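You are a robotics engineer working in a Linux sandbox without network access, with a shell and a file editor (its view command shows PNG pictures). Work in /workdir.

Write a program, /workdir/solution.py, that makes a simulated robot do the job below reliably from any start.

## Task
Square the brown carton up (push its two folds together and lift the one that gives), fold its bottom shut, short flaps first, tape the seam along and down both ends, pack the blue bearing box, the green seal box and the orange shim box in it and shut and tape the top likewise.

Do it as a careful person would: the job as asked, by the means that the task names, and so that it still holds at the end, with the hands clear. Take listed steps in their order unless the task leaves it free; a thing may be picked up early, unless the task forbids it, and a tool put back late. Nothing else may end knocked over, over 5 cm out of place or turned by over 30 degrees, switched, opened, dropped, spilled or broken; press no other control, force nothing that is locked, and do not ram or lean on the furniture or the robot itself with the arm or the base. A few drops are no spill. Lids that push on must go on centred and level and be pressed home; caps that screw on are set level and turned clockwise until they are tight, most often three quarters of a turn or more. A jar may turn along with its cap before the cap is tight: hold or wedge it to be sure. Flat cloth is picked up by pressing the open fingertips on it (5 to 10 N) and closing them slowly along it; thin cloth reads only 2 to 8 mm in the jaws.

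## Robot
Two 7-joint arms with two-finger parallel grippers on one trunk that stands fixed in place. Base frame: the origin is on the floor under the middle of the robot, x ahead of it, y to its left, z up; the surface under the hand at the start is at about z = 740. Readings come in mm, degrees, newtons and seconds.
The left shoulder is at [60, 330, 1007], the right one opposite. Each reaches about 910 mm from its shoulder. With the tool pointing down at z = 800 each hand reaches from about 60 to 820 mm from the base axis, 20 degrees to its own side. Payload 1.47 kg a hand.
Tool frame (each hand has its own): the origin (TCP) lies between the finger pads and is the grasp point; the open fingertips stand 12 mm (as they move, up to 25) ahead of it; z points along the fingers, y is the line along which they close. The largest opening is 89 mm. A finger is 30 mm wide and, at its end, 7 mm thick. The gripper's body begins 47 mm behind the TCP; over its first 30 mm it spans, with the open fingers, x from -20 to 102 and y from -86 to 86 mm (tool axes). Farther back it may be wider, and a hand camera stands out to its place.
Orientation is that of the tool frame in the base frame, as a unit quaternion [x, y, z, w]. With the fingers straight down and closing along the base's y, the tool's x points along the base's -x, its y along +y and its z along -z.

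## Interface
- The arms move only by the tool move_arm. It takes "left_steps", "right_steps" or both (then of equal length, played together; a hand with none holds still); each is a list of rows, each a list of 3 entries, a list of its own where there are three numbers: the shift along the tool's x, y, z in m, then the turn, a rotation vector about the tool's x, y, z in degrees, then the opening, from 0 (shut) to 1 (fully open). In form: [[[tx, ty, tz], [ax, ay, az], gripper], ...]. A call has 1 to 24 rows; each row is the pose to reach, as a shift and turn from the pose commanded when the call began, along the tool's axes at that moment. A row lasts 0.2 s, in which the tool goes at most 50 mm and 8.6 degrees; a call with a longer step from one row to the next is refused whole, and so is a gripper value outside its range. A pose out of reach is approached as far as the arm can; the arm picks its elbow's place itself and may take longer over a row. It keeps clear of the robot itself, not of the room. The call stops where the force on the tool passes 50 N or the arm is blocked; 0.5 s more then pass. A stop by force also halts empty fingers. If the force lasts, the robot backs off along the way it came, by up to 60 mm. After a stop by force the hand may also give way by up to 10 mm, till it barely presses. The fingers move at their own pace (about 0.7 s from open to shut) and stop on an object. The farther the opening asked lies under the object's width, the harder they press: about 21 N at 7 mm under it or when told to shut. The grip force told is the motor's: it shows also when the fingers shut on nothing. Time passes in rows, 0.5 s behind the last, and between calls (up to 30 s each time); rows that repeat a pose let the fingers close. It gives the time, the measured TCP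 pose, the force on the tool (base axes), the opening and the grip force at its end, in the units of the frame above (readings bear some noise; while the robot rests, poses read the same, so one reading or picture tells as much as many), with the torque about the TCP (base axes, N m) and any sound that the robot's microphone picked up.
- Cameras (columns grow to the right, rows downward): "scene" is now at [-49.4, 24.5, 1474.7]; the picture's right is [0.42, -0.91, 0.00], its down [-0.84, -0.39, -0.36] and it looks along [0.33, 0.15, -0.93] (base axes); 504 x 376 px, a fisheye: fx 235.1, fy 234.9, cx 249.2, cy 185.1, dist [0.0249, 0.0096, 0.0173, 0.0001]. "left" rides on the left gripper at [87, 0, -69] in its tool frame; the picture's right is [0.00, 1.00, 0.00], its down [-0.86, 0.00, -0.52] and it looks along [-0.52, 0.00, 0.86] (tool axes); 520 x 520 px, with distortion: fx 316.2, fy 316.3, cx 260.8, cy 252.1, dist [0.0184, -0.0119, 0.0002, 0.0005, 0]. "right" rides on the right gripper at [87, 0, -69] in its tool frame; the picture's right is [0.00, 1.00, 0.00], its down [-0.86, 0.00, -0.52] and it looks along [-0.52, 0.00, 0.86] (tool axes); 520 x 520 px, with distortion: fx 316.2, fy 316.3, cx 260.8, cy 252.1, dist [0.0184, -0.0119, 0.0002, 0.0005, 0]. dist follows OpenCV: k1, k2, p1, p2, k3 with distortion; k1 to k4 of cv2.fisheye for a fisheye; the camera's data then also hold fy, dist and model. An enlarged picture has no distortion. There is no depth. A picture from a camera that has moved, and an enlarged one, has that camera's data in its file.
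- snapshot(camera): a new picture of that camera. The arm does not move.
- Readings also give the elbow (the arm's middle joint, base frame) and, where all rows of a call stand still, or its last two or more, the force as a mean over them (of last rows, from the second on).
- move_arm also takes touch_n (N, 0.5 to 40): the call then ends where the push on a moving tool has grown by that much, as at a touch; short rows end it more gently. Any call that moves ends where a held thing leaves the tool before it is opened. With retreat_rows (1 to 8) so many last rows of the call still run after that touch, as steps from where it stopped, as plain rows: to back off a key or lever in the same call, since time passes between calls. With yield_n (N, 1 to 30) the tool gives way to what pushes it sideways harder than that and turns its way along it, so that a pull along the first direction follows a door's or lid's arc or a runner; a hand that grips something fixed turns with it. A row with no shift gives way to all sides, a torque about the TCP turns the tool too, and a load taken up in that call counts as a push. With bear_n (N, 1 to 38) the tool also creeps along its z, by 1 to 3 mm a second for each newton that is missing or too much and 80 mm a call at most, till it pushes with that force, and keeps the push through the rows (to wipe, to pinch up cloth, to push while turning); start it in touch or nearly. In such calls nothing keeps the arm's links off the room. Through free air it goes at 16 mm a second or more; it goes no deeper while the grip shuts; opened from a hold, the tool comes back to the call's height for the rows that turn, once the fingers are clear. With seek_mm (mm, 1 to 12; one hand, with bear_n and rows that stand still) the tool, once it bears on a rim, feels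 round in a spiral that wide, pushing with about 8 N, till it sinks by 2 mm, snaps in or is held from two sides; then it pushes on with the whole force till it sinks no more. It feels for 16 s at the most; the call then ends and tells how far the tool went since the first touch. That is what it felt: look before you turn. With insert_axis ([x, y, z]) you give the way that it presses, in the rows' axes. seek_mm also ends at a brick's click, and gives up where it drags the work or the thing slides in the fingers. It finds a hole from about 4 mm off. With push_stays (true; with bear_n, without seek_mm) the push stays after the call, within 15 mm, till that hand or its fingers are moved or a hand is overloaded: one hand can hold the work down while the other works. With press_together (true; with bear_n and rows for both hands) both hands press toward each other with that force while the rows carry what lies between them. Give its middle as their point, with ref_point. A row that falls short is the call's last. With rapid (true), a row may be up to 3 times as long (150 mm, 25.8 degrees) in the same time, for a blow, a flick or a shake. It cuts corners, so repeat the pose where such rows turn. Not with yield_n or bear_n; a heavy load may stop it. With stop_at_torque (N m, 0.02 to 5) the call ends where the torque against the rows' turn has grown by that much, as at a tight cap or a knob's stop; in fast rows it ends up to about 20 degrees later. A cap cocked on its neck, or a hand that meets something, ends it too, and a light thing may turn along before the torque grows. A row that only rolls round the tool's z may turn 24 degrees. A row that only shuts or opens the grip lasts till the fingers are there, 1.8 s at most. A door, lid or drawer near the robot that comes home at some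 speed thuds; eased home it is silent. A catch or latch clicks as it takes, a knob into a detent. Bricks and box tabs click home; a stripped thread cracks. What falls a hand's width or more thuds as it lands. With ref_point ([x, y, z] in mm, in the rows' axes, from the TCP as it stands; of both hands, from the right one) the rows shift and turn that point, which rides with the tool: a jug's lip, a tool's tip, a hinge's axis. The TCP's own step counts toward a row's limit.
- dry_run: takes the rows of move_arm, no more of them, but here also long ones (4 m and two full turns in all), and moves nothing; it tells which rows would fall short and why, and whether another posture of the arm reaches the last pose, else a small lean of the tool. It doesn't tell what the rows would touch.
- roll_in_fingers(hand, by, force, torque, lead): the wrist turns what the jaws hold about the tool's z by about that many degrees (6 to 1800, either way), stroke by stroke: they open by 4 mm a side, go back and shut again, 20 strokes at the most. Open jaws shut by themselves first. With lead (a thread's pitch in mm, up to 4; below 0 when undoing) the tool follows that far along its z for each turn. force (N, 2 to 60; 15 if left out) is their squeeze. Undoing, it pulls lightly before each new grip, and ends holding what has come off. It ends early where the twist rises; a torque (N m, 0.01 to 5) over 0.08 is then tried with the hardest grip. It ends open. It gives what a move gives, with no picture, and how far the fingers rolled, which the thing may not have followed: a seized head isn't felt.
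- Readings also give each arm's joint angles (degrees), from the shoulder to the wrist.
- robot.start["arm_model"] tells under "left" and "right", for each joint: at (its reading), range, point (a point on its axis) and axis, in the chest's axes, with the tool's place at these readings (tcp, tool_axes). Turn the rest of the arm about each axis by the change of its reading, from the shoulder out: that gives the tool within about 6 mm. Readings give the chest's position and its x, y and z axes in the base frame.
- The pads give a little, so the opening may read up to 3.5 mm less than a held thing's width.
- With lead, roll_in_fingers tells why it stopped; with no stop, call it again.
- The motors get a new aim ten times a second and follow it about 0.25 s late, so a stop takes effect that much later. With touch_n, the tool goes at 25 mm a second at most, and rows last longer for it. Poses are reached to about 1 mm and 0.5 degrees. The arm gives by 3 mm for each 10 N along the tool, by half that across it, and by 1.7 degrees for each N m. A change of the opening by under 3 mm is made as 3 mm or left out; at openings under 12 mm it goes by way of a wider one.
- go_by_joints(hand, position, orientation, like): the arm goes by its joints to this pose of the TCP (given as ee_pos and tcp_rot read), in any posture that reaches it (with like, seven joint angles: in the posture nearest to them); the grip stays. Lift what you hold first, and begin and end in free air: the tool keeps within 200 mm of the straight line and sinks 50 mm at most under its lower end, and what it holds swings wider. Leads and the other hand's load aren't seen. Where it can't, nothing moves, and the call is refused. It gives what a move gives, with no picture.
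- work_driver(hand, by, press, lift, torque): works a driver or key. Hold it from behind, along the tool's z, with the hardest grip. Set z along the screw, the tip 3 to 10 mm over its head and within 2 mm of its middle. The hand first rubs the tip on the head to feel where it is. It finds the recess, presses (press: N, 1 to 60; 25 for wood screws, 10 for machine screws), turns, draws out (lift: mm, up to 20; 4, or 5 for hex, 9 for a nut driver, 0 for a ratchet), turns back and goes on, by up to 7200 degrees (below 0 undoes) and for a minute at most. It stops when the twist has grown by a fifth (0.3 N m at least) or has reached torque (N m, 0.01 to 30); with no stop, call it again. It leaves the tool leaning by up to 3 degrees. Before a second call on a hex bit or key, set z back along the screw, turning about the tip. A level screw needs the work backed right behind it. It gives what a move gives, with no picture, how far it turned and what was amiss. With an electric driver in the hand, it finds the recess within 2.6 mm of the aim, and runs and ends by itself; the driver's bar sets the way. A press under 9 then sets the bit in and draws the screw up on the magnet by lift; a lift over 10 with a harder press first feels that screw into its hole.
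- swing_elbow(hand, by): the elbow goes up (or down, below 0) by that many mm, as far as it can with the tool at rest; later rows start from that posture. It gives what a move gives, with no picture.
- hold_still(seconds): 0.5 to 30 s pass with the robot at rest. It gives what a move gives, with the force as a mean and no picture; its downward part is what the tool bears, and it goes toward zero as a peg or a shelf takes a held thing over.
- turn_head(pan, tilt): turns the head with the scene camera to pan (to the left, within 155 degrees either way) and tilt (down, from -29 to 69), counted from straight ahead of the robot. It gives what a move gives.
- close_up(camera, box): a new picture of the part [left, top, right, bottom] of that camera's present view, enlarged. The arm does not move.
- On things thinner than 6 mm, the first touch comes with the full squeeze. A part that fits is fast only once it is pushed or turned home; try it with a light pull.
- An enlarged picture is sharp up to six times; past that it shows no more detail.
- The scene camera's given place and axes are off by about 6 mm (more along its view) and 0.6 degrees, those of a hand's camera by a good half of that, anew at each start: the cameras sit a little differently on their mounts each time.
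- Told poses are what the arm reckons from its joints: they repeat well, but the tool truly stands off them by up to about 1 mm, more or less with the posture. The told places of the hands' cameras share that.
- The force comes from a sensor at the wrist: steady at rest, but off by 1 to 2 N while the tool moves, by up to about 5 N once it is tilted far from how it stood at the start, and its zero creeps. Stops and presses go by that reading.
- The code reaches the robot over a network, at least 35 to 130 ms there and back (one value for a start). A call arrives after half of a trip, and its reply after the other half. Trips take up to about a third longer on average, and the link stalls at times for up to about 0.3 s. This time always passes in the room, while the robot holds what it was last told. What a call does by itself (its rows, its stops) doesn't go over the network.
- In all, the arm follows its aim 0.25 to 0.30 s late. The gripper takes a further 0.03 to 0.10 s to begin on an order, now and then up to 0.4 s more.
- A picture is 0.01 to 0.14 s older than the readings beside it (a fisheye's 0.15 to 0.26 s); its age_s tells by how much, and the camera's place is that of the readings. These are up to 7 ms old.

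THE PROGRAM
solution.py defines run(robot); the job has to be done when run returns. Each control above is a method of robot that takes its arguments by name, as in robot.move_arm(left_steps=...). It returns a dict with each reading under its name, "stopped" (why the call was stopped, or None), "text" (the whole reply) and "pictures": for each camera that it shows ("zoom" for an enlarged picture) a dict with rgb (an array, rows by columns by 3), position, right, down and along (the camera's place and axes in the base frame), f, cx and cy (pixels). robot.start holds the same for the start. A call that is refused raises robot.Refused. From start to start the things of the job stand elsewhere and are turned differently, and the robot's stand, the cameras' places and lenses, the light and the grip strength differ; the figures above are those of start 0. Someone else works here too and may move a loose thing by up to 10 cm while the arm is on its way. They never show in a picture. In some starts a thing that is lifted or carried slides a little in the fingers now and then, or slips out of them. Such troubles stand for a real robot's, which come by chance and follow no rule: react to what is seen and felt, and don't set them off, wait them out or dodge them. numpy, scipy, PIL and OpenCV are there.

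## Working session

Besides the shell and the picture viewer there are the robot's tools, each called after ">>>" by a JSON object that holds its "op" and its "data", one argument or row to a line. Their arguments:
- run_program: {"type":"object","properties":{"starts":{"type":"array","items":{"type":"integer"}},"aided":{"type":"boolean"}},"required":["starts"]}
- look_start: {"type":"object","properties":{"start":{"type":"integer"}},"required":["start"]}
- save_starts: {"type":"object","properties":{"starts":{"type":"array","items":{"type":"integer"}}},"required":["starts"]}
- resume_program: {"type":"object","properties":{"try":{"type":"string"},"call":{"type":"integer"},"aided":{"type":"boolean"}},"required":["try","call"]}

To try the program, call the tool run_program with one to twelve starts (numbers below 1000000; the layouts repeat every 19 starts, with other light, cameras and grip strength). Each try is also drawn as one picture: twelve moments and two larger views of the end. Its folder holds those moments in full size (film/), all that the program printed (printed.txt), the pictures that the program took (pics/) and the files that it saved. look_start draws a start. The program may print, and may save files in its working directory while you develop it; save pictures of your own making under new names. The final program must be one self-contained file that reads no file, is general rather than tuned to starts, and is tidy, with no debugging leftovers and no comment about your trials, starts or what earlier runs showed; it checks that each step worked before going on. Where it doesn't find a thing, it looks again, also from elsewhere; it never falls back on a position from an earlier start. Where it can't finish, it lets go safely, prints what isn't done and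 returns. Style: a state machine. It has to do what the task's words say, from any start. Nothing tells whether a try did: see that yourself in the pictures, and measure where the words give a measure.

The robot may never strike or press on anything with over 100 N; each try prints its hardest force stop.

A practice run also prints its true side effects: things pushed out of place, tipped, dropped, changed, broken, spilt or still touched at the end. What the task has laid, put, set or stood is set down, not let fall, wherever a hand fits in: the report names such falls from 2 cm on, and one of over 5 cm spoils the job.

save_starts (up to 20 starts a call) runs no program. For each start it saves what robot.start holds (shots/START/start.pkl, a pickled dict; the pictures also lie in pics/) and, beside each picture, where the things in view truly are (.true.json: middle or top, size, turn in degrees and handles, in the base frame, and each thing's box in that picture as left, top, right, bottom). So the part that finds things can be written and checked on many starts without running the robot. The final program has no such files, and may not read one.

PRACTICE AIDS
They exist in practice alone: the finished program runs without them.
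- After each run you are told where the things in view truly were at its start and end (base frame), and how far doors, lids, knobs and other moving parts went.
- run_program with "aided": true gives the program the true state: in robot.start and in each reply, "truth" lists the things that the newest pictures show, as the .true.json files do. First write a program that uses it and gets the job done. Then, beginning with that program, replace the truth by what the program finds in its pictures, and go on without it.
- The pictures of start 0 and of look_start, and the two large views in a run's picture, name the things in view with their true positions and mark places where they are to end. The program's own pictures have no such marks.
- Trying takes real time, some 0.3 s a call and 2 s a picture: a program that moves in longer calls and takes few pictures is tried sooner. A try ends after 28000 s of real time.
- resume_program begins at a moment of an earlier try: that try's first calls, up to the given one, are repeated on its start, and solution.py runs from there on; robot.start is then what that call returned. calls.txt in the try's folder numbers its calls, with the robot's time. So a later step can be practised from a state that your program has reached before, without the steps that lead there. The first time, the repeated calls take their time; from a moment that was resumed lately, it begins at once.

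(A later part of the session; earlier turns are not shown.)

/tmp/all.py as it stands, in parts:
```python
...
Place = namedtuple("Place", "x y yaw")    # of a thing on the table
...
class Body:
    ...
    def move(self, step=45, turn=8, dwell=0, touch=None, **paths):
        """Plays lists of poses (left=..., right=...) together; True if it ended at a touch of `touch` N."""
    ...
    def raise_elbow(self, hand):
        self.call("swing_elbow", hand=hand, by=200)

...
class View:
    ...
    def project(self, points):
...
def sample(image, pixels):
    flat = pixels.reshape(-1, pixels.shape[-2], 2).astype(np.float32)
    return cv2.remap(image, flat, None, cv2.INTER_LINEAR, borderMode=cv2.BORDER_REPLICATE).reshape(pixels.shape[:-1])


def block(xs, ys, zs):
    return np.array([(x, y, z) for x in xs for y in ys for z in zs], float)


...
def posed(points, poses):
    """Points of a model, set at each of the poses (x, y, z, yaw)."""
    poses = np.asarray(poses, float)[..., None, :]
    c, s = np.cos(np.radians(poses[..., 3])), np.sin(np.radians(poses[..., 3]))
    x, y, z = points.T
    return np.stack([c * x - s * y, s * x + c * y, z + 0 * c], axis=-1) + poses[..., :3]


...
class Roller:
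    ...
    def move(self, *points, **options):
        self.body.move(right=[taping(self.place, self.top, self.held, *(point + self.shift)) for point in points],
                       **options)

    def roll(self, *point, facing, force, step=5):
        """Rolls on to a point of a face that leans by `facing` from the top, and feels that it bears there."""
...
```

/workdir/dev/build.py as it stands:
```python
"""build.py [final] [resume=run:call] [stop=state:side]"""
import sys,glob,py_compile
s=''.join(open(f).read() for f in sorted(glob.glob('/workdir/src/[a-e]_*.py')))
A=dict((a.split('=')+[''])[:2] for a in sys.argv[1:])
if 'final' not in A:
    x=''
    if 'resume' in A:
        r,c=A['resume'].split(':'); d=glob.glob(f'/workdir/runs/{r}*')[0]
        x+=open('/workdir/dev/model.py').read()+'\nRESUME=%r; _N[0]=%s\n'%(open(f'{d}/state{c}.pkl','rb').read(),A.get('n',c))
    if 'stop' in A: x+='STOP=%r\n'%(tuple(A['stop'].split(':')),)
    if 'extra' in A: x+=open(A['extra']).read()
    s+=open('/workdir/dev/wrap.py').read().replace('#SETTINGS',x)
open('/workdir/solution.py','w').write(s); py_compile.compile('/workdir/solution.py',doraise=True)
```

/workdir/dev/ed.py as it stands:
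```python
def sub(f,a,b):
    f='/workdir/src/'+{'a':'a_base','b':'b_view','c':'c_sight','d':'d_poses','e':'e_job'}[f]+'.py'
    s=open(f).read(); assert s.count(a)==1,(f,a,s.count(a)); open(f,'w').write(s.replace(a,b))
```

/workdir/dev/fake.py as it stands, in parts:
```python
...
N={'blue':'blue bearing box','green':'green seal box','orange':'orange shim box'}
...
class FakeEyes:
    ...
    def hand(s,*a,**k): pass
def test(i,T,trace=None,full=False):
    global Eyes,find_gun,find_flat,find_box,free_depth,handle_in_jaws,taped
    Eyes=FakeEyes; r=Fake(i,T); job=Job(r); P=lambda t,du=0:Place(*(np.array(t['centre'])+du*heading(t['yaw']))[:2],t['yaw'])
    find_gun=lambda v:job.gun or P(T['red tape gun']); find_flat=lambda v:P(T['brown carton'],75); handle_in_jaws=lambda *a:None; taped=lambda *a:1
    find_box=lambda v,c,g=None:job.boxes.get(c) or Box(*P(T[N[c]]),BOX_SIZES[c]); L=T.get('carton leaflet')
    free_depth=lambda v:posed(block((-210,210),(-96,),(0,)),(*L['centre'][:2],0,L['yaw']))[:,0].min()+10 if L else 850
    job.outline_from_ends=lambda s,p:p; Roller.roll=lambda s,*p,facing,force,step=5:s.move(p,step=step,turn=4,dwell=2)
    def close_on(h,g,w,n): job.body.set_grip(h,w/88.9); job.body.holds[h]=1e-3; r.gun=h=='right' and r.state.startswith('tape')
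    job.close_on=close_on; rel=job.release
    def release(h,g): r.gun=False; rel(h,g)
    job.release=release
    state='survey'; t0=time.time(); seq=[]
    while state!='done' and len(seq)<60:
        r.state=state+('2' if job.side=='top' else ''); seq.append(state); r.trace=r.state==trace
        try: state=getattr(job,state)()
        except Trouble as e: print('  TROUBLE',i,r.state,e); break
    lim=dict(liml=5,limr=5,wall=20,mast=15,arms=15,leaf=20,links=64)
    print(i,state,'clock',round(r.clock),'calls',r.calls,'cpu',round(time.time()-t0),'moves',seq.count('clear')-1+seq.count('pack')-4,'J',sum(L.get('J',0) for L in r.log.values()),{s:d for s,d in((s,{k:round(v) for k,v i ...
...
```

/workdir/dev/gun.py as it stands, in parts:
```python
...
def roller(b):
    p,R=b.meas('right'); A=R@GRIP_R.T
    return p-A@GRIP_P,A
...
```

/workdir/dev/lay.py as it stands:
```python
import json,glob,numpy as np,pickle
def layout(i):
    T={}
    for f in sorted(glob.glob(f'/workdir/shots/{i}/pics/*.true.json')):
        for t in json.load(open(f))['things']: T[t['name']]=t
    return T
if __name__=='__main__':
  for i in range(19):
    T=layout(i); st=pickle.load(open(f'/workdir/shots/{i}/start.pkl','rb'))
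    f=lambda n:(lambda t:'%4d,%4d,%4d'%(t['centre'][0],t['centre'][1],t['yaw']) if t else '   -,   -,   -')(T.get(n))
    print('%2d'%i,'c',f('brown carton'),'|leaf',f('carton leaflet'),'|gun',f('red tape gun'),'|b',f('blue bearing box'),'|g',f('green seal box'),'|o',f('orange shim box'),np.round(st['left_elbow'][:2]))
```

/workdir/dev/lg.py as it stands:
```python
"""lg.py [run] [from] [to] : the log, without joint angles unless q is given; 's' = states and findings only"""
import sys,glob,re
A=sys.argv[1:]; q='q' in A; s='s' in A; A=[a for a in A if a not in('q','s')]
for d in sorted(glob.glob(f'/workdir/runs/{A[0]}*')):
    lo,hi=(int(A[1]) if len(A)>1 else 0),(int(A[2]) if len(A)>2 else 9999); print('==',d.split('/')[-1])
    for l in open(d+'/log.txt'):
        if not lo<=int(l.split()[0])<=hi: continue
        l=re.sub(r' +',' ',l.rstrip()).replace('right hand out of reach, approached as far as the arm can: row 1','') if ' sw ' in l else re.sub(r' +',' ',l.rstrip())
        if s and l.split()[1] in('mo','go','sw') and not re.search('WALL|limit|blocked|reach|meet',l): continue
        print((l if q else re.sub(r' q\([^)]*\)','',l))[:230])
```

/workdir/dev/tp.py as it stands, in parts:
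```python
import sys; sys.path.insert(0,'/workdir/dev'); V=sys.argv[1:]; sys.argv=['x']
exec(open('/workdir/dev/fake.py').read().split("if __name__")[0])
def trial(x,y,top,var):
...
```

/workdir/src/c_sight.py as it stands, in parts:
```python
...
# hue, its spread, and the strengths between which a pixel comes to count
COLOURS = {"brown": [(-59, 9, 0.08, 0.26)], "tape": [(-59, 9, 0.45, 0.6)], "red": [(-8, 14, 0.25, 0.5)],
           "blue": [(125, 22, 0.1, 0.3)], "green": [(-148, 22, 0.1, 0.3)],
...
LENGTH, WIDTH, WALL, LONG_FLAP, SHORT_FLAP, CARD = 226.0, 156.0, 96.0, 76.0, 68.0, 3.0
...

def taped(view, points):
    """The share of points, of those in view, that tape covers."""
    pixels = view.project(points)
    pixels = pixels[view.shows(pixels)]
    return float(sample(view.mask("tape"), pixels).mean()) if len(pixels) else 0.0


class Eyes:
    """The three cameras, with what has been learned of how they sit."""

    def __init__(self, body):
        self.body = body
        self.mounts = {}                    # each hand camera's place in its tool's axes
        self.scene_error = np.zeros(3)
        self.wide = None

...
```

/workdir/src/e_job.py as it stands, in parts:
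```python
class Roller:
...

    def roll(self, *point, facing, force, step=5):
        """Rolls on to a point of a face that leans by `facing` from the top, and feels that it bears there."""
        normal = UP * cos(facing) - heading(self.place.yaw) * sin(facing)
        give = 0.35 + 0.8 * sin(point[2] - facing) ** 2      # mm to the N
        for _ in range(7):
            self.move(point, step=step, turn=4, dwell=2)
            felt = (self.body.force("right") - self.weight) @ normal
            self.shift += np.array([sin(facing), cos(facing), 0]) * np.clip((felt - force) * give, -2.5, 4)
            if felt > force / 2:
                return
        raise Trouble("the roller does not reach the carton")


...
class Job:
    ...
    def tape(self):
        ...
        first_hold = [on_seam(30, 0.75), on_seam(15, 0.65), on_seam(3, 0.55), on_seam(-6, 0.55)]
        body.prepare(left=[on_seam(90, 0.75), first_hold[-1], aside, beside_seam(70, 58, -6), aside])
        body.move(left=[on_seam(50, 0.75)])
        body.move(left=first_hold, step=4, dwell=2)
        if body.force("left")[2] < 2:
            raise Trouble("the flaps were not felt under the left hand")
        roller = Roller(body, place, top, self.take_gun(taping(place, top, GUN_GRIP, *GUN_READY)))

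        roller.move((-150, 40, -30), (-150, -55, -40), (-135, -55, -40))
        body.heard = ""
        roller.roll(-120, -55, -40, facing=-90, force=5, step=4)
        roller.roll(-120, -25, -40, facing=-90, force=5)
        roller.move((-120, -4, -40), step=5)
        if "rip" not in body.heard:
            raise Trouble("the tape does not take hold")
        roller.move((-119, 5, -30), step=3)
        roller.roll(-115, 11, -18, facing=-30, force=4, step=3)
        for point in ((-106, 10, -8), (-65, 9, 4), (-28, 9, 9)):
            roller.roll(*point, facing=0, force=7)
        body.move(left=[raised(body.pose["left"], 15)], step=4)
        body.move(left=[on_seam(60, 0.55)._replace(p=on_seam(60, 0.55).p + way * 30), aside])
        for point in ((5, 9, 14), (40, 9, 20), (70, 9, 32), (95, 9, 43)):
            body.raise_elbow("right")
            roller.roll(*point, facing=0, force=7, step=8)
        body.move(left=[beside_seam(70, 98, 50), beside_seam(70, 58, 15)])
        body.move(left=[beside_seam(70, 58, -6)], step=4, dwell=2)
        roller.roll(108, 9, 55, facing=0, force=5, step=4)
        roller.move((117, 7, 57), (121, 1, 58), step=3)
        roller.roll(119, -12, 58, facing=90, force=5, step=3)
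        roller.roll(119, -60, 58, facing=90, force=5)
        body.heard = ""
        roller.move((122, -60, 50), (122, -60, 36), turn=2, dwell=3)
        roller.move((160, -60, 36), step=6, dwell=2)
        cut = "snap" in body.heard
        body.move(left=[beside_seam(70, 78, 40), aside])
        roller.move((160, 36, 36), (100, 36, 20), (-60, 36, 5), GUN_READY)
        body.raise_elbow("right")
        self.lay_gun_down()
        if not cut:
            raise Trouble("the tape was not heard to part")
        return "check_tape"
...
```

View /tmp/t.png

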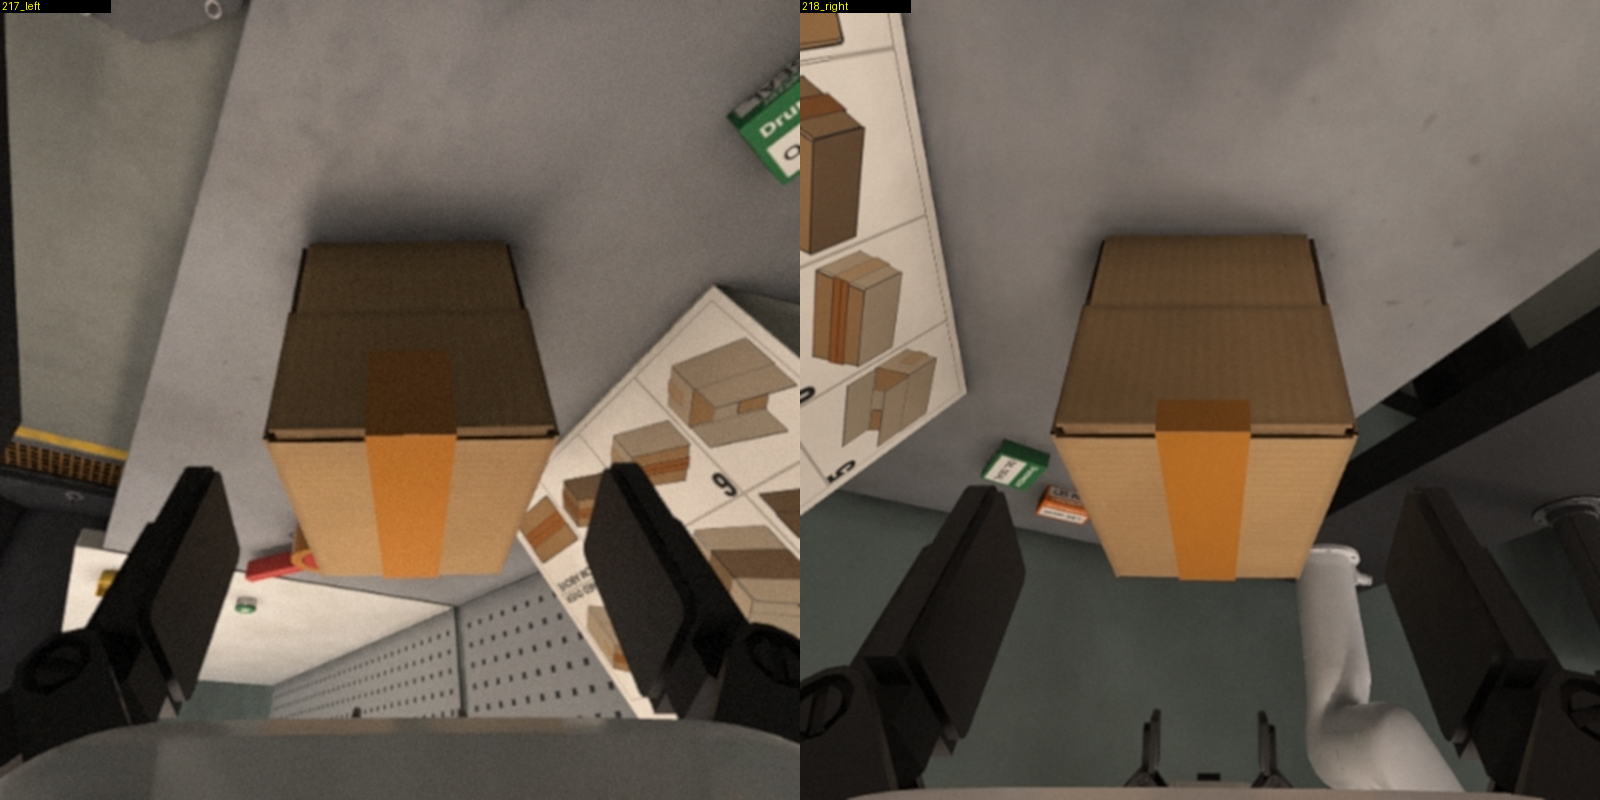

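```bash
cd /workdir && python3 - <<'E'
exec(open('/workdir/dev/ed.py').read())
sub('e','''    def roll(self, *point, facing, force, step=5):
        """Rolls on to a point of a face that leans by `facing` from the top, and feels that it bears there."""''',
'''    def roll(self, *point, facing, least, step=5):
        """Rolls on to a point of a face that leans by `facing` from the top, and bears there with `least` N."""''')
sub('e','''        for _ in range(7):
            self.move(point''','''        for _ in range(8):
            self.move(point''')
sub('e','''np.clip((felt - force) * give, -2.5, 4)
            if felt > force / 2:''','''np.clip((felt - least - 2.5) * give, -2.5, 4)
            if felt > least:''')
sub('e','''        roller.roll(-120, -55, -40, facing=-90, force=5, step=4)
        roller.roll(-120, -25, -40, facing=-90, force=5)
        roller.move((-120, -4, -40), step=5)
''','''        roller.roll(-119, -58, -40, facing=-90, least=5.5, step=4)
        roller.roll(-119, -25, -40, facing=-90, least=4)
        roller.move((-119, -4, -40), step=5)
''')
sub('e','''(-150, -55, -40), (-135, -55, -40))''','''(-150, -58, -40), (-135, -58, -40))''')
sub('e','''        roller.move((-119, 5, -30), step=3)
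        roller.roll(-115, 11, -18, facing=-30, force=4, step=3)
        for point in ((-106, 10, -8), (-65, 9, 4), (-28, 9, 9)):
            roller.roll(*point, facing=0, force=7)''','''        roller.move((-121, 5, -30), step=3)
        roller.roll(-118, 10, -18, facing=-30, least=1.5, step=3)
        for point in ((-109, 11, -8), (-68, 11, 4), (-31, 11, 9)):
            roller.roll(*point, facing=0, least=4.5)''')
sub('e','''        for point in ((5, 9, 14), (40, 9, 20), (70, 9, 32), (95, 9, 43)):
            body.raise_elbow("right")
            roller.roll(*point, facing=0, force=7, step=8)
''','''        roller.roll(-29, 10, 9, facing=0, least=4.5)
        for point in ((5, 10, 14), (40, 10, 20), (70, 10, 32), (92, 10, 43)):
            body.raise_elbow("right")
            roller.roll(*point, facing=0, least=4, step=8)
        roller.roll(104, 10, 55, facing=0, least=2.5, step=4)
''')
sub('e','''        roller.roll(108, 9, 55, facing=0, force=5, step=4)
        roller.move((117, 7, 57), (121, 1, 58), step=3)
        roller.roll(119, -12, 58, facing=90, force=5, step=3)
        roller.roll(119, -60, 58, facing=90, force=5)
        body.heard = ""
        roller.move((122, -60, 50), (122, -60, 36), turn=2, dwell=3)
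''','''        roller.move((112, 8, 57), (116, 2, 58), step=3)
        roller.roll(113, -12, 58, facing=90, least=2.5, step=3)
        roller.roll(113, -60, 58, facing=90, least=2.5)
        body.heard = ""
        roller.move((117, -60, 50), (117, -60, 36), turn=2, dwell=3)
''')
s=open('src/c_sight.py').read(); a=s.index('def taped'); b=s.index('class Eyes')
s=s[:a]+'''def taped(view, place, top, end):
    """Whether tape, a stronger brown than the card, covers both flaps along half the seam and runs down that end."""
    tint = view.red - view.blue
    for xs, zs in ((end * np.arange(0, 106, 5), [top]), ([end * LENGTH / 2], top - np.arange(10, 41, 3))):
        strip, card = (sample(tint, view.project(posed(block(xs, ys, zs), (place.x, place.y, 0, place.yaw))))
                       for ys in ((-9, 9), (-55, 55)))
        if np.mean(strip > np.median(card) + 0.15) < 0.9:
            return False
    return True


'''+s[b:]
open('src/c_sight.py','w').write(s)
sub('c','''"tape": [(-59, 9, 0.45, 0.6)], ''','')
s=open('dev/fake.py').read().replace("facing,force,step","facing,least,step"); open('dev/fake.py','w').write(s)
exec(open('/workdir/dev/pic.py').read())
place=Place(499,-30,-59)
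for n,end in(('217_left',-1),('218_right',1)):
    v=hand('040',n); tint=v.red-v.blue; print(taped(v,place,914,end))
    for xs, zs in ((end * np.arange(0, 106, 10), [914]), ([end * LENGTH / 2], 914 - np.arange(10, 80, 6))):
        for y in(9,55): print(sample(tint, v.project(posed(block(xs, [y], zs), (place.x, place.y, 0, place.yaw)))).round(2))
E
python3 dev/build.py resume=040:121
```

```text
True
[1.09 1.1  1.1  1.13 1.13 1.14 1.16 1.14 1.15 1.16 1.15]
[0.53 0.52 0.53 0.52 0.53 0.53 0.53 0.54 0.53 0.54 0.52]
[0.83 0.83 0.81 0.8  0.79 0.84 0.8  0.87 0.8  0.48 0.45 0.48]
[0.49 0.46 0.47 0.49 0.48 0.48 0.48 0.47 0.46 0.49 0.5  0.44]
False
[1.24 1.22 1.22 1.24 1.25 1.22 1.23 1.23 1.22 1.24 1.22]
[0.53 0.53 0.53 0.53 0.51 0.52 0.52 0.51 0.52 0.52 0.5 ]
[1.08 1.03 0.55 0.53 0.52 0.53 0.53 0.52 0.52 0.51 0.51 0.51]
[0.5  0.52 0.53 0.51 0.53 0.51 0.51 0.52 0.51 0.53 0.51 0.5 ]
```

>>> {"op": "resume_program", "data": {
  "try": "040_start14",
  "call": 121,
  "aided": true
}}

```text
start 14: the program ran to its end; ended at 645 s after 223 calls; force stops 1, the hardest at 70 N; side effects: none; picture: runs/041_start14/film.png
truly, at the start (base frame, mm): brown carton middle [520.0, -17.0, 742.0], turned -88.0 degrees; blue bearing box middle [411.0, 273.0, 758.0], turned 81.0 degrees; brown carton inside top [478.0, -19.0, 818.0], turned -88.0 degrees; green seal box middle [598.0, 271.0, 750.0], turned 84.0 degrees; orange shim box middle [378.0, 175.0, 752.0], turned 175.0 degrees; brown carton back wall middle [526.0, -167.0, 751.0], turned to 178.0 degrees (shut 90.0, open 0.0); brown carton back top flap middle [612.0, -164.0, 751.0], turned to 0.0 degrees (shut 90.0, open 0.0); brown carton back bottom flap middle [440.0, -171.0, 751.0], turned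 to 0.0 degrees (shut 90.0, open 0.0); brown carton front top flap middle [606.0, -14.0, 742.0], turned to 0.0 degrees (shut 90.0, open 0.0); brown carton left wall middle [518.0, 18.0, 748.0], turned to 2.0 degrees (shut 90.0, open 0.0); brown carton front bottom flap middle [433.0, -21.0, 742.0], turned to 0.0 degrees (shut 90.0, open 0.0); brown carton left top flap middle [601.0, 21.0, 748.0], turned to 0.0 degrees (shut 90.0, open 0.0); brown carton left bottom flap middle [436.0, 14.0, 748.0], turned to 0.0 degrees (shut 90.0, open 0.0); carton leaflet middle [822.0, -24.0, 873.0], turned -75.0 degrees; red tape gun middle [534.0, -492.0, 769.0], turned 1.0 degrees
truly, at the end (base frame, mm): brown carton middle [591.0, -28.0, 790.0], turned -92.0 degrees; blue bearing box middle [538.0, -35.0, 764.0], turned -51.0 degrees; brown carton left top flap middle [516.0, 49.0, 839.0], turned to 82.1 degrees (shut 90.0, open 0.0); brown carton back top flap middle [441.0, -23.0, 876.0], turned to 5.7 degrees (shut 90.0, open 0.0); brown carton left wall middle [517.0, 87.0, 790.0], turned to 90.0 degrees (shut 90.0, open 0.0); brown carton front top flap middle [588.0, -27.0, 876.0], turned to 5.2 degrees (shut 90.0, open 0.0)
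truly, parts that move: brown carton back wall turns from 90 (shut) to 0 (open) degrees: 178 at the start, 89.7 to 178 on the way, 90 at the end; brown carton back top flap turns from 90 (shut) to 0 (open) degrees: 0 at the start, -0.8 to 17.8 on the way, 5.7 at the end; brown carton back bottom flap turns from 90 (shut) to 0 (open) degrees: 0 at the start, 0 to 90.3 on the way, 90 at the end; brown carton front top flap turns from 90 (shut) to 0 (open) degrees: 0 at the start, 0 to 17 on the way, 5.2 at the end; brown carton left wall turns from 90 (shut) to 0 (open) degrees: 2 at the start, 2 to 90.3 on the way, 90 at the end; brown carton front bottom flap turns from 90 (shut) to 0 (open) degrees: 0 at the start, 0 to 90.3 on the way, 90 at the end; brown carton left top flap turns from 90 (shut) to 0 (open) degrees: 0 at the start, 0 to 150.9 on the way, 82.1 at the end; brown carton left bottom flap turns from 90 (shut) to 0 (open) degrees: 0 at the start, 0 to 90 on the way, 89.7 at the end
fold_long: stopped in row 12 (right hand): the force on the tool passed its limit at 70 N (the readings are from after the stop); the commanded pose is now the measured one
fold_long: the carton does not stay where it is seen
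fold_long: the carton does not stay where it is seen
fold_long: the carton does not stay where it is seen
Not done: the job stopped at 'fold_long', on the carton's top.
```

```bash
cd /workdir && python3 dev/lg.py 041 138 400 | cut -c1-150
```

```text
== 041_start14
138 jaws [-27.8 -7.9 6.9]
139 mo r(632,-270,974) F(1,0,-4) w22
140 mo r(625,-258,974) F(2,-3,-4) w22
141 mo r(624,-257,975) F(3,-4,-3) w22
142 mo r(623,-256,975) F(3,-5,-3) w22
143 mo r(622,-255,1007) F(4,-5,-4) w22 rip
144 mo r(621,-254,1028) F(4,-5,-4) w22 rip
145 mo r(610,-233,1062) F(2,-2,0) w22 rip
146 mo r(591,-201,1087) F(2,-2,-1) w22
147 mo r(572,-166,1101) F(0,-1,2) w22
148 mo r(533,-99,1110) F(1,-1,5) w22 rip, rip
149 mo r(506,-53,1110) F(1,-1,4) w22 rip, rip
150 mo l(461,29,950) F(0,0,-1) w47
151 mo l(504,214,1031) F(-1,0,-1) w44
152 mo r(505,-51,1110) F(1,-1,4) w22
153 sw r(505,-51,1110) F(1,-1,4) w22 
154 mo r(479,-8,1110) F(0,-1,6) w22 rip
155 sw r(479,-8,1110) F(0,-1,6) w22 
156 mo r(452,40,1108) F(1,-1,5) w22 rip
157 sw r(452,40,1108) F(1,-1,5) w22 
158 mo r(418,99,1097) F(0,0,4) w22 rip, rip
159 sw r(418,99,1097) F(1,0,3) w22 
160 mo r(392,145,1080) F(1,-1,1) w22 rip
161 mo r(370,182,1055) F(-1,2,3) w22
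162 mo l(515,70,956) F(-1,-1,-1) w44
163 mo l(516,70,941) F(-3,1,9) w45
164 mo r(362,198,1040) F(0,0,-3) w22
165 mo r(361,196,1026) F(-1,2,-3) w22
166 mo r(362,195,978) F(-1,3,-3) w22
167 mo r(389,149,1022) F(-2,4,-2) w22 snap
168 mo r(369,184,1020) F(0,0,-4) w22
169 mo l(503,213,1031) F(-1,0,-1) w44
170 mo r(651,-303,1107) F(1,0,-3) w22
171 sw r(651,-303,1107) F(0,-1,-4) w22 
172 mo r(590,-508,864) F(1,0,-4) w22
173 mo r(585,-527,774) F(1,0,-2) w22
174 mo r(585,-527,773) F(0,0,0) w45
175 mo r(585,-526,989) F(1,0,0) w45
175 STATE check_tape bottom 296.1
176 mo l(387,157,1013) F(1,0,0) w89 r(602,-211,1010) F(0,0,0) w89
178 see (494,-28,-60) -> (498,-28,-59) 0.68 C(499,-28,864) -59/90 bB90 fB90 lB90 lW89 rB90
178 STATE turn_upright bottom 298.7
179 mo l(390,155,1012) F(0,0,0) w89 r(607,-212,1013) F(0,0,0) w89
180 mo l(417,109,872) F(1,0,-1) w71 r(580,-165,871) F(1,0,0) w71
181 mo l(426,94,871) F(0,0,0) w71 r(571,-149,872) F(0,0,1) w71
182 mo l(430,88,871) F(-4,8,2) w72 r(568,-146,871) F(5,-6,0) w71
183 mo l(497,106,877) F(-1,7,-2) w71 r(496,-165,877) F(1,-7,0) w72
184 mo l(497,106,872) F(0,7,-1) w71 r(496,-165,872) F(1,-7,0) w72
185 mo l(496,116,872) F(0,0,-1) w71 r(495,-175,871) F(0,0,0) w71
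186 mo l(495,161,932) F(0,0,-1) w71 r(495,-219,932) F(0,0,0) w71
187 mo l(495,161,950) F(0,0,-1) w71 r(495,-220,950) F(0,0,0) w71
188 go r(495,-243,1012) F(1,0,0) w71
189 mo l(494,184,1014) F(0,0,-1) w89 r(495,-243,1012) F(0,0,0) w89
191 see (495,-30,-90) -> (495,-29,-90) 0.70 C(495,-30,864) -90/90 bB90 fB90 lB89 lW89 rB89
192 mo r(497,-242,1013) F(0,0,0) w89
193 mo l(488,130,868) F(1,0,-1) w71 r(491,-190,868) F(1,0,0) w71
194 mo l(488,111,868) F(1,0,-1) w71 r(491,-172,869) F(1,0,0) w71
195 mo l(489,106,868) F(0,8,1) w71 r(492,-165,869) F(0,-9,3) w72
196 mo l(500,105,832) F(-2,7,0) w71 r(501,-166,833) F(1,-7,-1) w71
197 mo l(501,104,823) F(-2,8,2) w72 r(501,-166,824) F(1,-8,1) w72
198 mo l(499,114,822) F(-1,0,-1) w71 r(500,-175,823) F(0,0,0) w71
199 mo l(499,159,882) F(-2,0,-1) w71 r(500,-220,883) F(0,0,0) w71
200 mo l(499,160,949) F(-1,0,-1) w71 r(500,-221,950) F(0,0,0) w71
200 STATE set_on_bottom bottom 332.1
201 mo l(495,182,1009) F(0,0,0) w89 r(495,-243,1010) F(1,0,0) w89
203 see (495,-30,-90) -> (492,-31,-90) 0.63 C(496,-30,818) -90/180 bB90 fB90 lB89 lW89 rB89
204 mo l(492,182,1009) F(0,0,0) w89 r(493,-244,1009) F(1,0,0) w89
205 mo l(486,128,823) F(1,1,0) w71 r(488,-191,822) F(0,0,0) w71
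206 mo l(486,110,823) F(1,1,-1) w71 r(489,-174,822) F(1,0,0) w71
207 mo l(487,104,824) F(0,7,1) w71 r(489,-167,822) F(2,-8,1) w71
208 mo l(501,105,809) F(-1,7,-1) w71 r(501,-166,808) F(0,-6,0) w71
209 mo l(501,105,799) F(-1,8,-2) w71 r(501,-166,798) F(0,-7,0) w71
210 mo l(500,114,799) F(-2,0,-1) w71 r(500,-176,799) F(1,0,0) w71
211 mo l(500,160,860) F(-2,0,-1) w71 r(501,-221,859) F(0,1,0) w71
212 mo l(500,160,950) F(-2,0,-1) w71 r(500,-221,950) F(0,0,0) w71
212 STATE pack top 351.5
213 mo l(494,183,941) F(0,0,0) w89 r(496,-244,941) F(0,0,0) w89
215 see (495,-30,-90) -> (495,-29,-89) 0.59 C(496,-30,790) -90/90 bB90 fB90 lB89 lW89 rB89
216 mo l(495,183,986) F(0,0,0) w89 r(496,-244,985) F(1,0,0) w89
217 mo r(430,-400,1150) F(0,0,0) w89
218 mo l(605,286,985) F(0,1,0) w89
219 mo l(602,285,890) F(0,0,0) w89
220 find green (598,270,84) ((75, 58, 20),) (598,271,750,84,0)
221 mo l(600,288,812) F(0,1,0) w69
222 mo l(599,288,766) F(0,1,0) w69
223 mo l(599,288,767) F(0,1,0) w57
224 mo l(560,190,965) F(1,1,0) w57
225 mo l(484,12,935) F(0,1,0) w57
226 mo l(485,12,851) F(0,0,0) w57
227 mo l(485,12,774) F(0,0,1) w57 stopped in row 17 (left hand): the force on the tool changed by as muc
228 mo l(485,12,774) F(0,0,0) w66
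229 mo l(485,13,984) F(0,0,0) w66
229 STATE pack top 385.4
230 go l(490,184,941) F(0,0,0) w66
231 mo l(489,184,941) F(0,0,0) w88 r(500,-242,941) F(1,0,0) w89
233 see (495,-29,-89) -> (495,-29,-89) 0.58 C(496,-30,790) -90/90 bB90 fB90 lB89 lW89 rB89
234 mo l(489,184,985) F(0,0,-1) w88 r(500,-241,986) F(0,0,1) w89
235 mo r(430,-400,1150) F(0,0,0) w89
236 mo l(529,341,985) F(0,0,0) w88
237 mo l(529,340,891) F(0,1,0) w88
238 find orange (510,339,1) ((70, 48, 24),) (511,340,752,-180,0)
239 mo l(529,339,818) F(0,0,0) w60
240 mo l(530,339,773) F(0,1,0) w60
241 mo l(530,339,773) F(0,0,0) w48
242 mo l(483,-78,936) F(0,0,0) w48
243 mo l(484,-78,852) F(0,0,-1) w48
244 mo l(485,-78,780) F(0,0,0) w48 stopped in row 16 (left hand): the force on the tool changed by as muc
245 mo l(484,-78,780) F(0,0,0) w56
246 mo l(484,-78,984) F(0,0,0) w56
246 STATE pack top 423.3
247 mo l(490,184,941) F(0,0,0) w89 r(501,-242,941) F(0,0,0) w89
249 see (495,-29,-89) -> (495,-30,-89) 0.59 C(497,-32,790) -90/90 bB90 fB90 lB89 lW89 rB89
250 mo l(489,184,985) F(-1,0,0) w89 r(500,-242,986) F(0,0,1) w89
251 mo r(431,-400,1150) F(1,0,0) w89
252 go l(427,268,985) F(0,0,0) w89
253 mo l(427,267,890) F(0,0,0) w89
254 find blue (409,273,-8) ((56, 56, 36),) (411,273,758,81,0)
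255 mo l(421,272,829) F(0,0,0) w67
256 mo l(421,272,783) F(0,0,0) w67
257 mo l(421,272,784) F(1,0,0) w56
258 mo l(453,158,964) F(0,0,-3) w56
259 mo l(512,-48,932) F(0,0,-3) w56
260 mo l(512,-48,855) F(-1,1,-3) w56
261 mo l(512,-47,791) F(0,0,-2) w56 stopped in row 15 (left hand): the force on the tool changed by as muc
262 mo l(512,-47,791) F(0,1,0) w64
263 mo l(513,-48,985) F(0,0,0) w64
263 STATE pack top 458.6
263 STATE fold_short top 458.6
264 go l(490,184,941) F(0,0,0) w64
265 mo l(490,183,941) F(-1,0,0) w89 r(500,-243,941) F(1,0,0) w89
267 see (495,-30,-89) -> (496,-32,-90) 0.64 C(496,-32,790) -90/90 bB90 fB90 lB89 lW89 rB89
268 mo l(496,180,941) F(-1,0,0) w89 r(496,-244,942) F(0,0,0) w89
269 mo l(496,123,914) F(0,0,0) w26 r(495,-188,913) F(1,0,1) w27
270 mo l(496,40,882) F(1,2,3) w26 r(496,-104,882) F(2,-1,3) w27
271 mo l(496,46,827) F(0,-6,6) w26 r(495,-107,830) F(-1,10,12) w27
272 mo l(495,45,892) F(0,0,0) w26 r(495,-108,891) F(1,0,0) w27
273 mo l(496,45,961) F(0,0,0) w26 r(496,-109,961) F(1,0,0) w27
273 STATE fold_long top 480.0
274 mo l(496,182,941) F(0,0,0) w88 r(495,-246,941) F(0,0,0) w89
276 see (496,-32,-90) -> (496,-33,-90) 0.56 C(496,-32,790) -90/90 bB90 fB90 lB89 lT82 lW89 rB89 rT79
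277 go r(496,-246,941) F(1,0,1) w89
278 mo l(610,-32,921) F(0,0,0) w0 r(383,-34,920) F(0,0,1) w0
279 mo l(575,-21,923) F(5,-2,-1) w0 r(426,-30,917) F(-6,0,4) w2 stopped in row 12 (right hand): the force on the tool passed its limit
279 TROUBLE stopped in row 12 (right hand): the force on the tool passed its limit at 70 N (the readings are from after the stop); the commanded pose 
279 STATE let_go top 490.0
280 mo l(579,-11,960) F(0,0,0) w0
281 mo r(421,-40,955) F(1,0,0) w0
282 mo l(580,-12,998) F(-1,0,0) w0 r(420,-40,999) F(0,0,0) w0
282 STATE fold_long top 494.4
283 go r(496,-246,940) F(0,0,0) w0
284 mo l(498,183,942) F(0,0,0) w89 r(496,-246,942) F(1,1,0) w89
286 see (496,-33,-90) -> (514,-26,-92) 0.35 C(514,-26,790) -92/90 bB90 bT5 fB90 fT5 lB89 lT82 lW90 rB89 rT79
287 mo l(498,184,1000) F(0,0,0) w89 r(496,-245,999) F(0,0,0) w89
288 go l(440,250,1120) F(0,0,0) w89
289 mo r(430,-401,1150) F(1,0,0) w89
291 mo l(523,186,940) F(0,0,0) w89 r(508,-240,940) F(0,0,0) w89
293 see (515,-27,-92) -> (513,-25,-91) 0.34 C(514,-26,790) -92/90 bB90 bT5 fB90 fT5 lB89 lT82 lW90 rB89 rT79
294 mo l(523,186,1000) F(0,1,0) w89 r(508,-240,1001) F(0,0,0) w89
295 mo l(439,250,1120) F(0,0,0) w89 r(431,-400,1151) F(1,0,0) w89
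297 mo l(522,185,941) F(-1,1,0) w89 r(508,-242,940) F(0,0,0) w89
299 see (515,-27,-92) -> (516,-28,-91) 0.35 C(514,-26,790) -92/90 bB90 bT5 fB90 fT5 lB89 lT82 lW90 rB89 rT79
300 mo l(522,184,1000) F(-1,0,-1) w89 r(508,-241,1000) F(1,0,0) w89
301 mo l(440,250,1119) F(0,0,0) w89 r(431,-399,1151) F(0,0,1) w89
302 TROUBLE the carton does not stay where it is seen
302 STATE let_go top 542.0
303 mo l(439,250,1159) F(0,1,0) w89
304 mo r(430,-399,1190) F(1,0,0) w89
304 STATE fold_long top 548.0
305 mo l(522,186,941) F(0,0,0) w89 r(507,-240,940) F(1,0,0) w89
307 see (515,-27,-92) -> (516,-25,-93) 0.35 C(514,-26,790) -92/90 bB90 bT5 fB90 fT5 lB89 lT82 lW90 rB89 rT79
308 mo l(521,186,1000) F(0,1,0) w89 r(507,-241,1000) F(0,0,0) w89
309 mo l(439,250,1120) F(0,0,0) w89 r(430,-401,1149) F(1,0,0) w89
311 mo l(522,186,941) F(-1,0,0) w89 r(507,-240,940) F(1,0,0) w89
313 see (515,-27,-92) -> (516,-28,-91) 0.36 C(514,-26,790) -92/90 bB90 bT5 fB90 fT5 lB89 lT82 lW90 rB89 rT79
314 mo l(522,186,999) F(0,0,-1) w89 r(508,-241,1000) F(1,0,0) w89
315 mo l(441,250,1120) F(0,0,0) w89 r(431,-400,1150) F(1,0,0) w89
317 mo l(522,185,941) F(0,0,0) w89 r(508,-239,942) F(0,0,1) w89
319 see (515,-27,-92) -> (516,-28,-91) 0.35 C(514,-26,790) -92/90 bB90 bT5 fB90 fT5 lB89 lT82 lW90 rB89 rT79
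320 mo l(523,185,1000) F(0,0,0) w89 r(508,-239,1001) F(0,0,0) w89
321 mo l(440,250,1120) F(0,1,0) w89 r(430,-400,1151) F(1,0,0) w89
322 TROUBLE the carton does not stay where it is seen
322 STATE let_go top 590.1
323 mo l(440,250,1160) F(0,0,0) w89
324 mo r(430,-399,1191) F(1,0,0) w89
324 STATE fold_long top 596.1
325 mo l(522,185,941) F(0,1,0) w89 r(508,-241,940) F(1,0,0) w89
327 see (515,-27,-92) -> (516,-28,-91) 0.35 C(514,-26,790) -92/90 bB90 bT5 fB90 fT5 lB89 lT82 lW90 rB89 rT79
328 mo l(522,185,999) F(0,1,-1) w89 r(508,-241,1000) F(0,0,0) w89
329 mo l(440,251,1120) F(0,0,0) w89 r(428,-399,1150) F(1,0,0) w89
331 mo l(522,185,940) F(0,0,0) w89 r(507,-240,941) F(0,0,0) w89
333 see (515,-27,-92) -> (513,-26,-91) 0.33 C(514,-26,790) -92/90 bB90 bT5 fB90 fT5 lB89 lT82 lW90 rB89 rT79
334 mo l(522,186,1000) F(-1,0,-1) w89 r(508,-241,1000) F(0,0,0) w89
335 mo l(440,251,1121) F(0,0,0) w89 r(431,-401,1150) F(1,1,0) w89
337 mo l(522,186,941) F(0,0,0) w89 r(508,-241,940) F(0,0,0) w89
339 see (515,-27,-92) -> (516,-25,-92) 0.35 C(514,-26,790) -92/90 bB90 bT5 fB90 fT5 lB89 lT82 lW90 rB89 rT79
340 mo l(522,186,1000) F(0,0,0) w89 r(508,-240,1000) F(0,0,0) w89
341 mo l(440,250,1120) F(0,0,0) w89 r(430,-400,1150) F(0,0,0) w89
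342 TROUBLE the carton does not stay where it is seen
342 STATE let_go top 638.8
343 mo l(440,250,1160) F(0,0,0) w89
344 mo r(430,-399,1190) F(1,0,0) w89
344 END 645.1 dict_keys(['left', 'right'])
```

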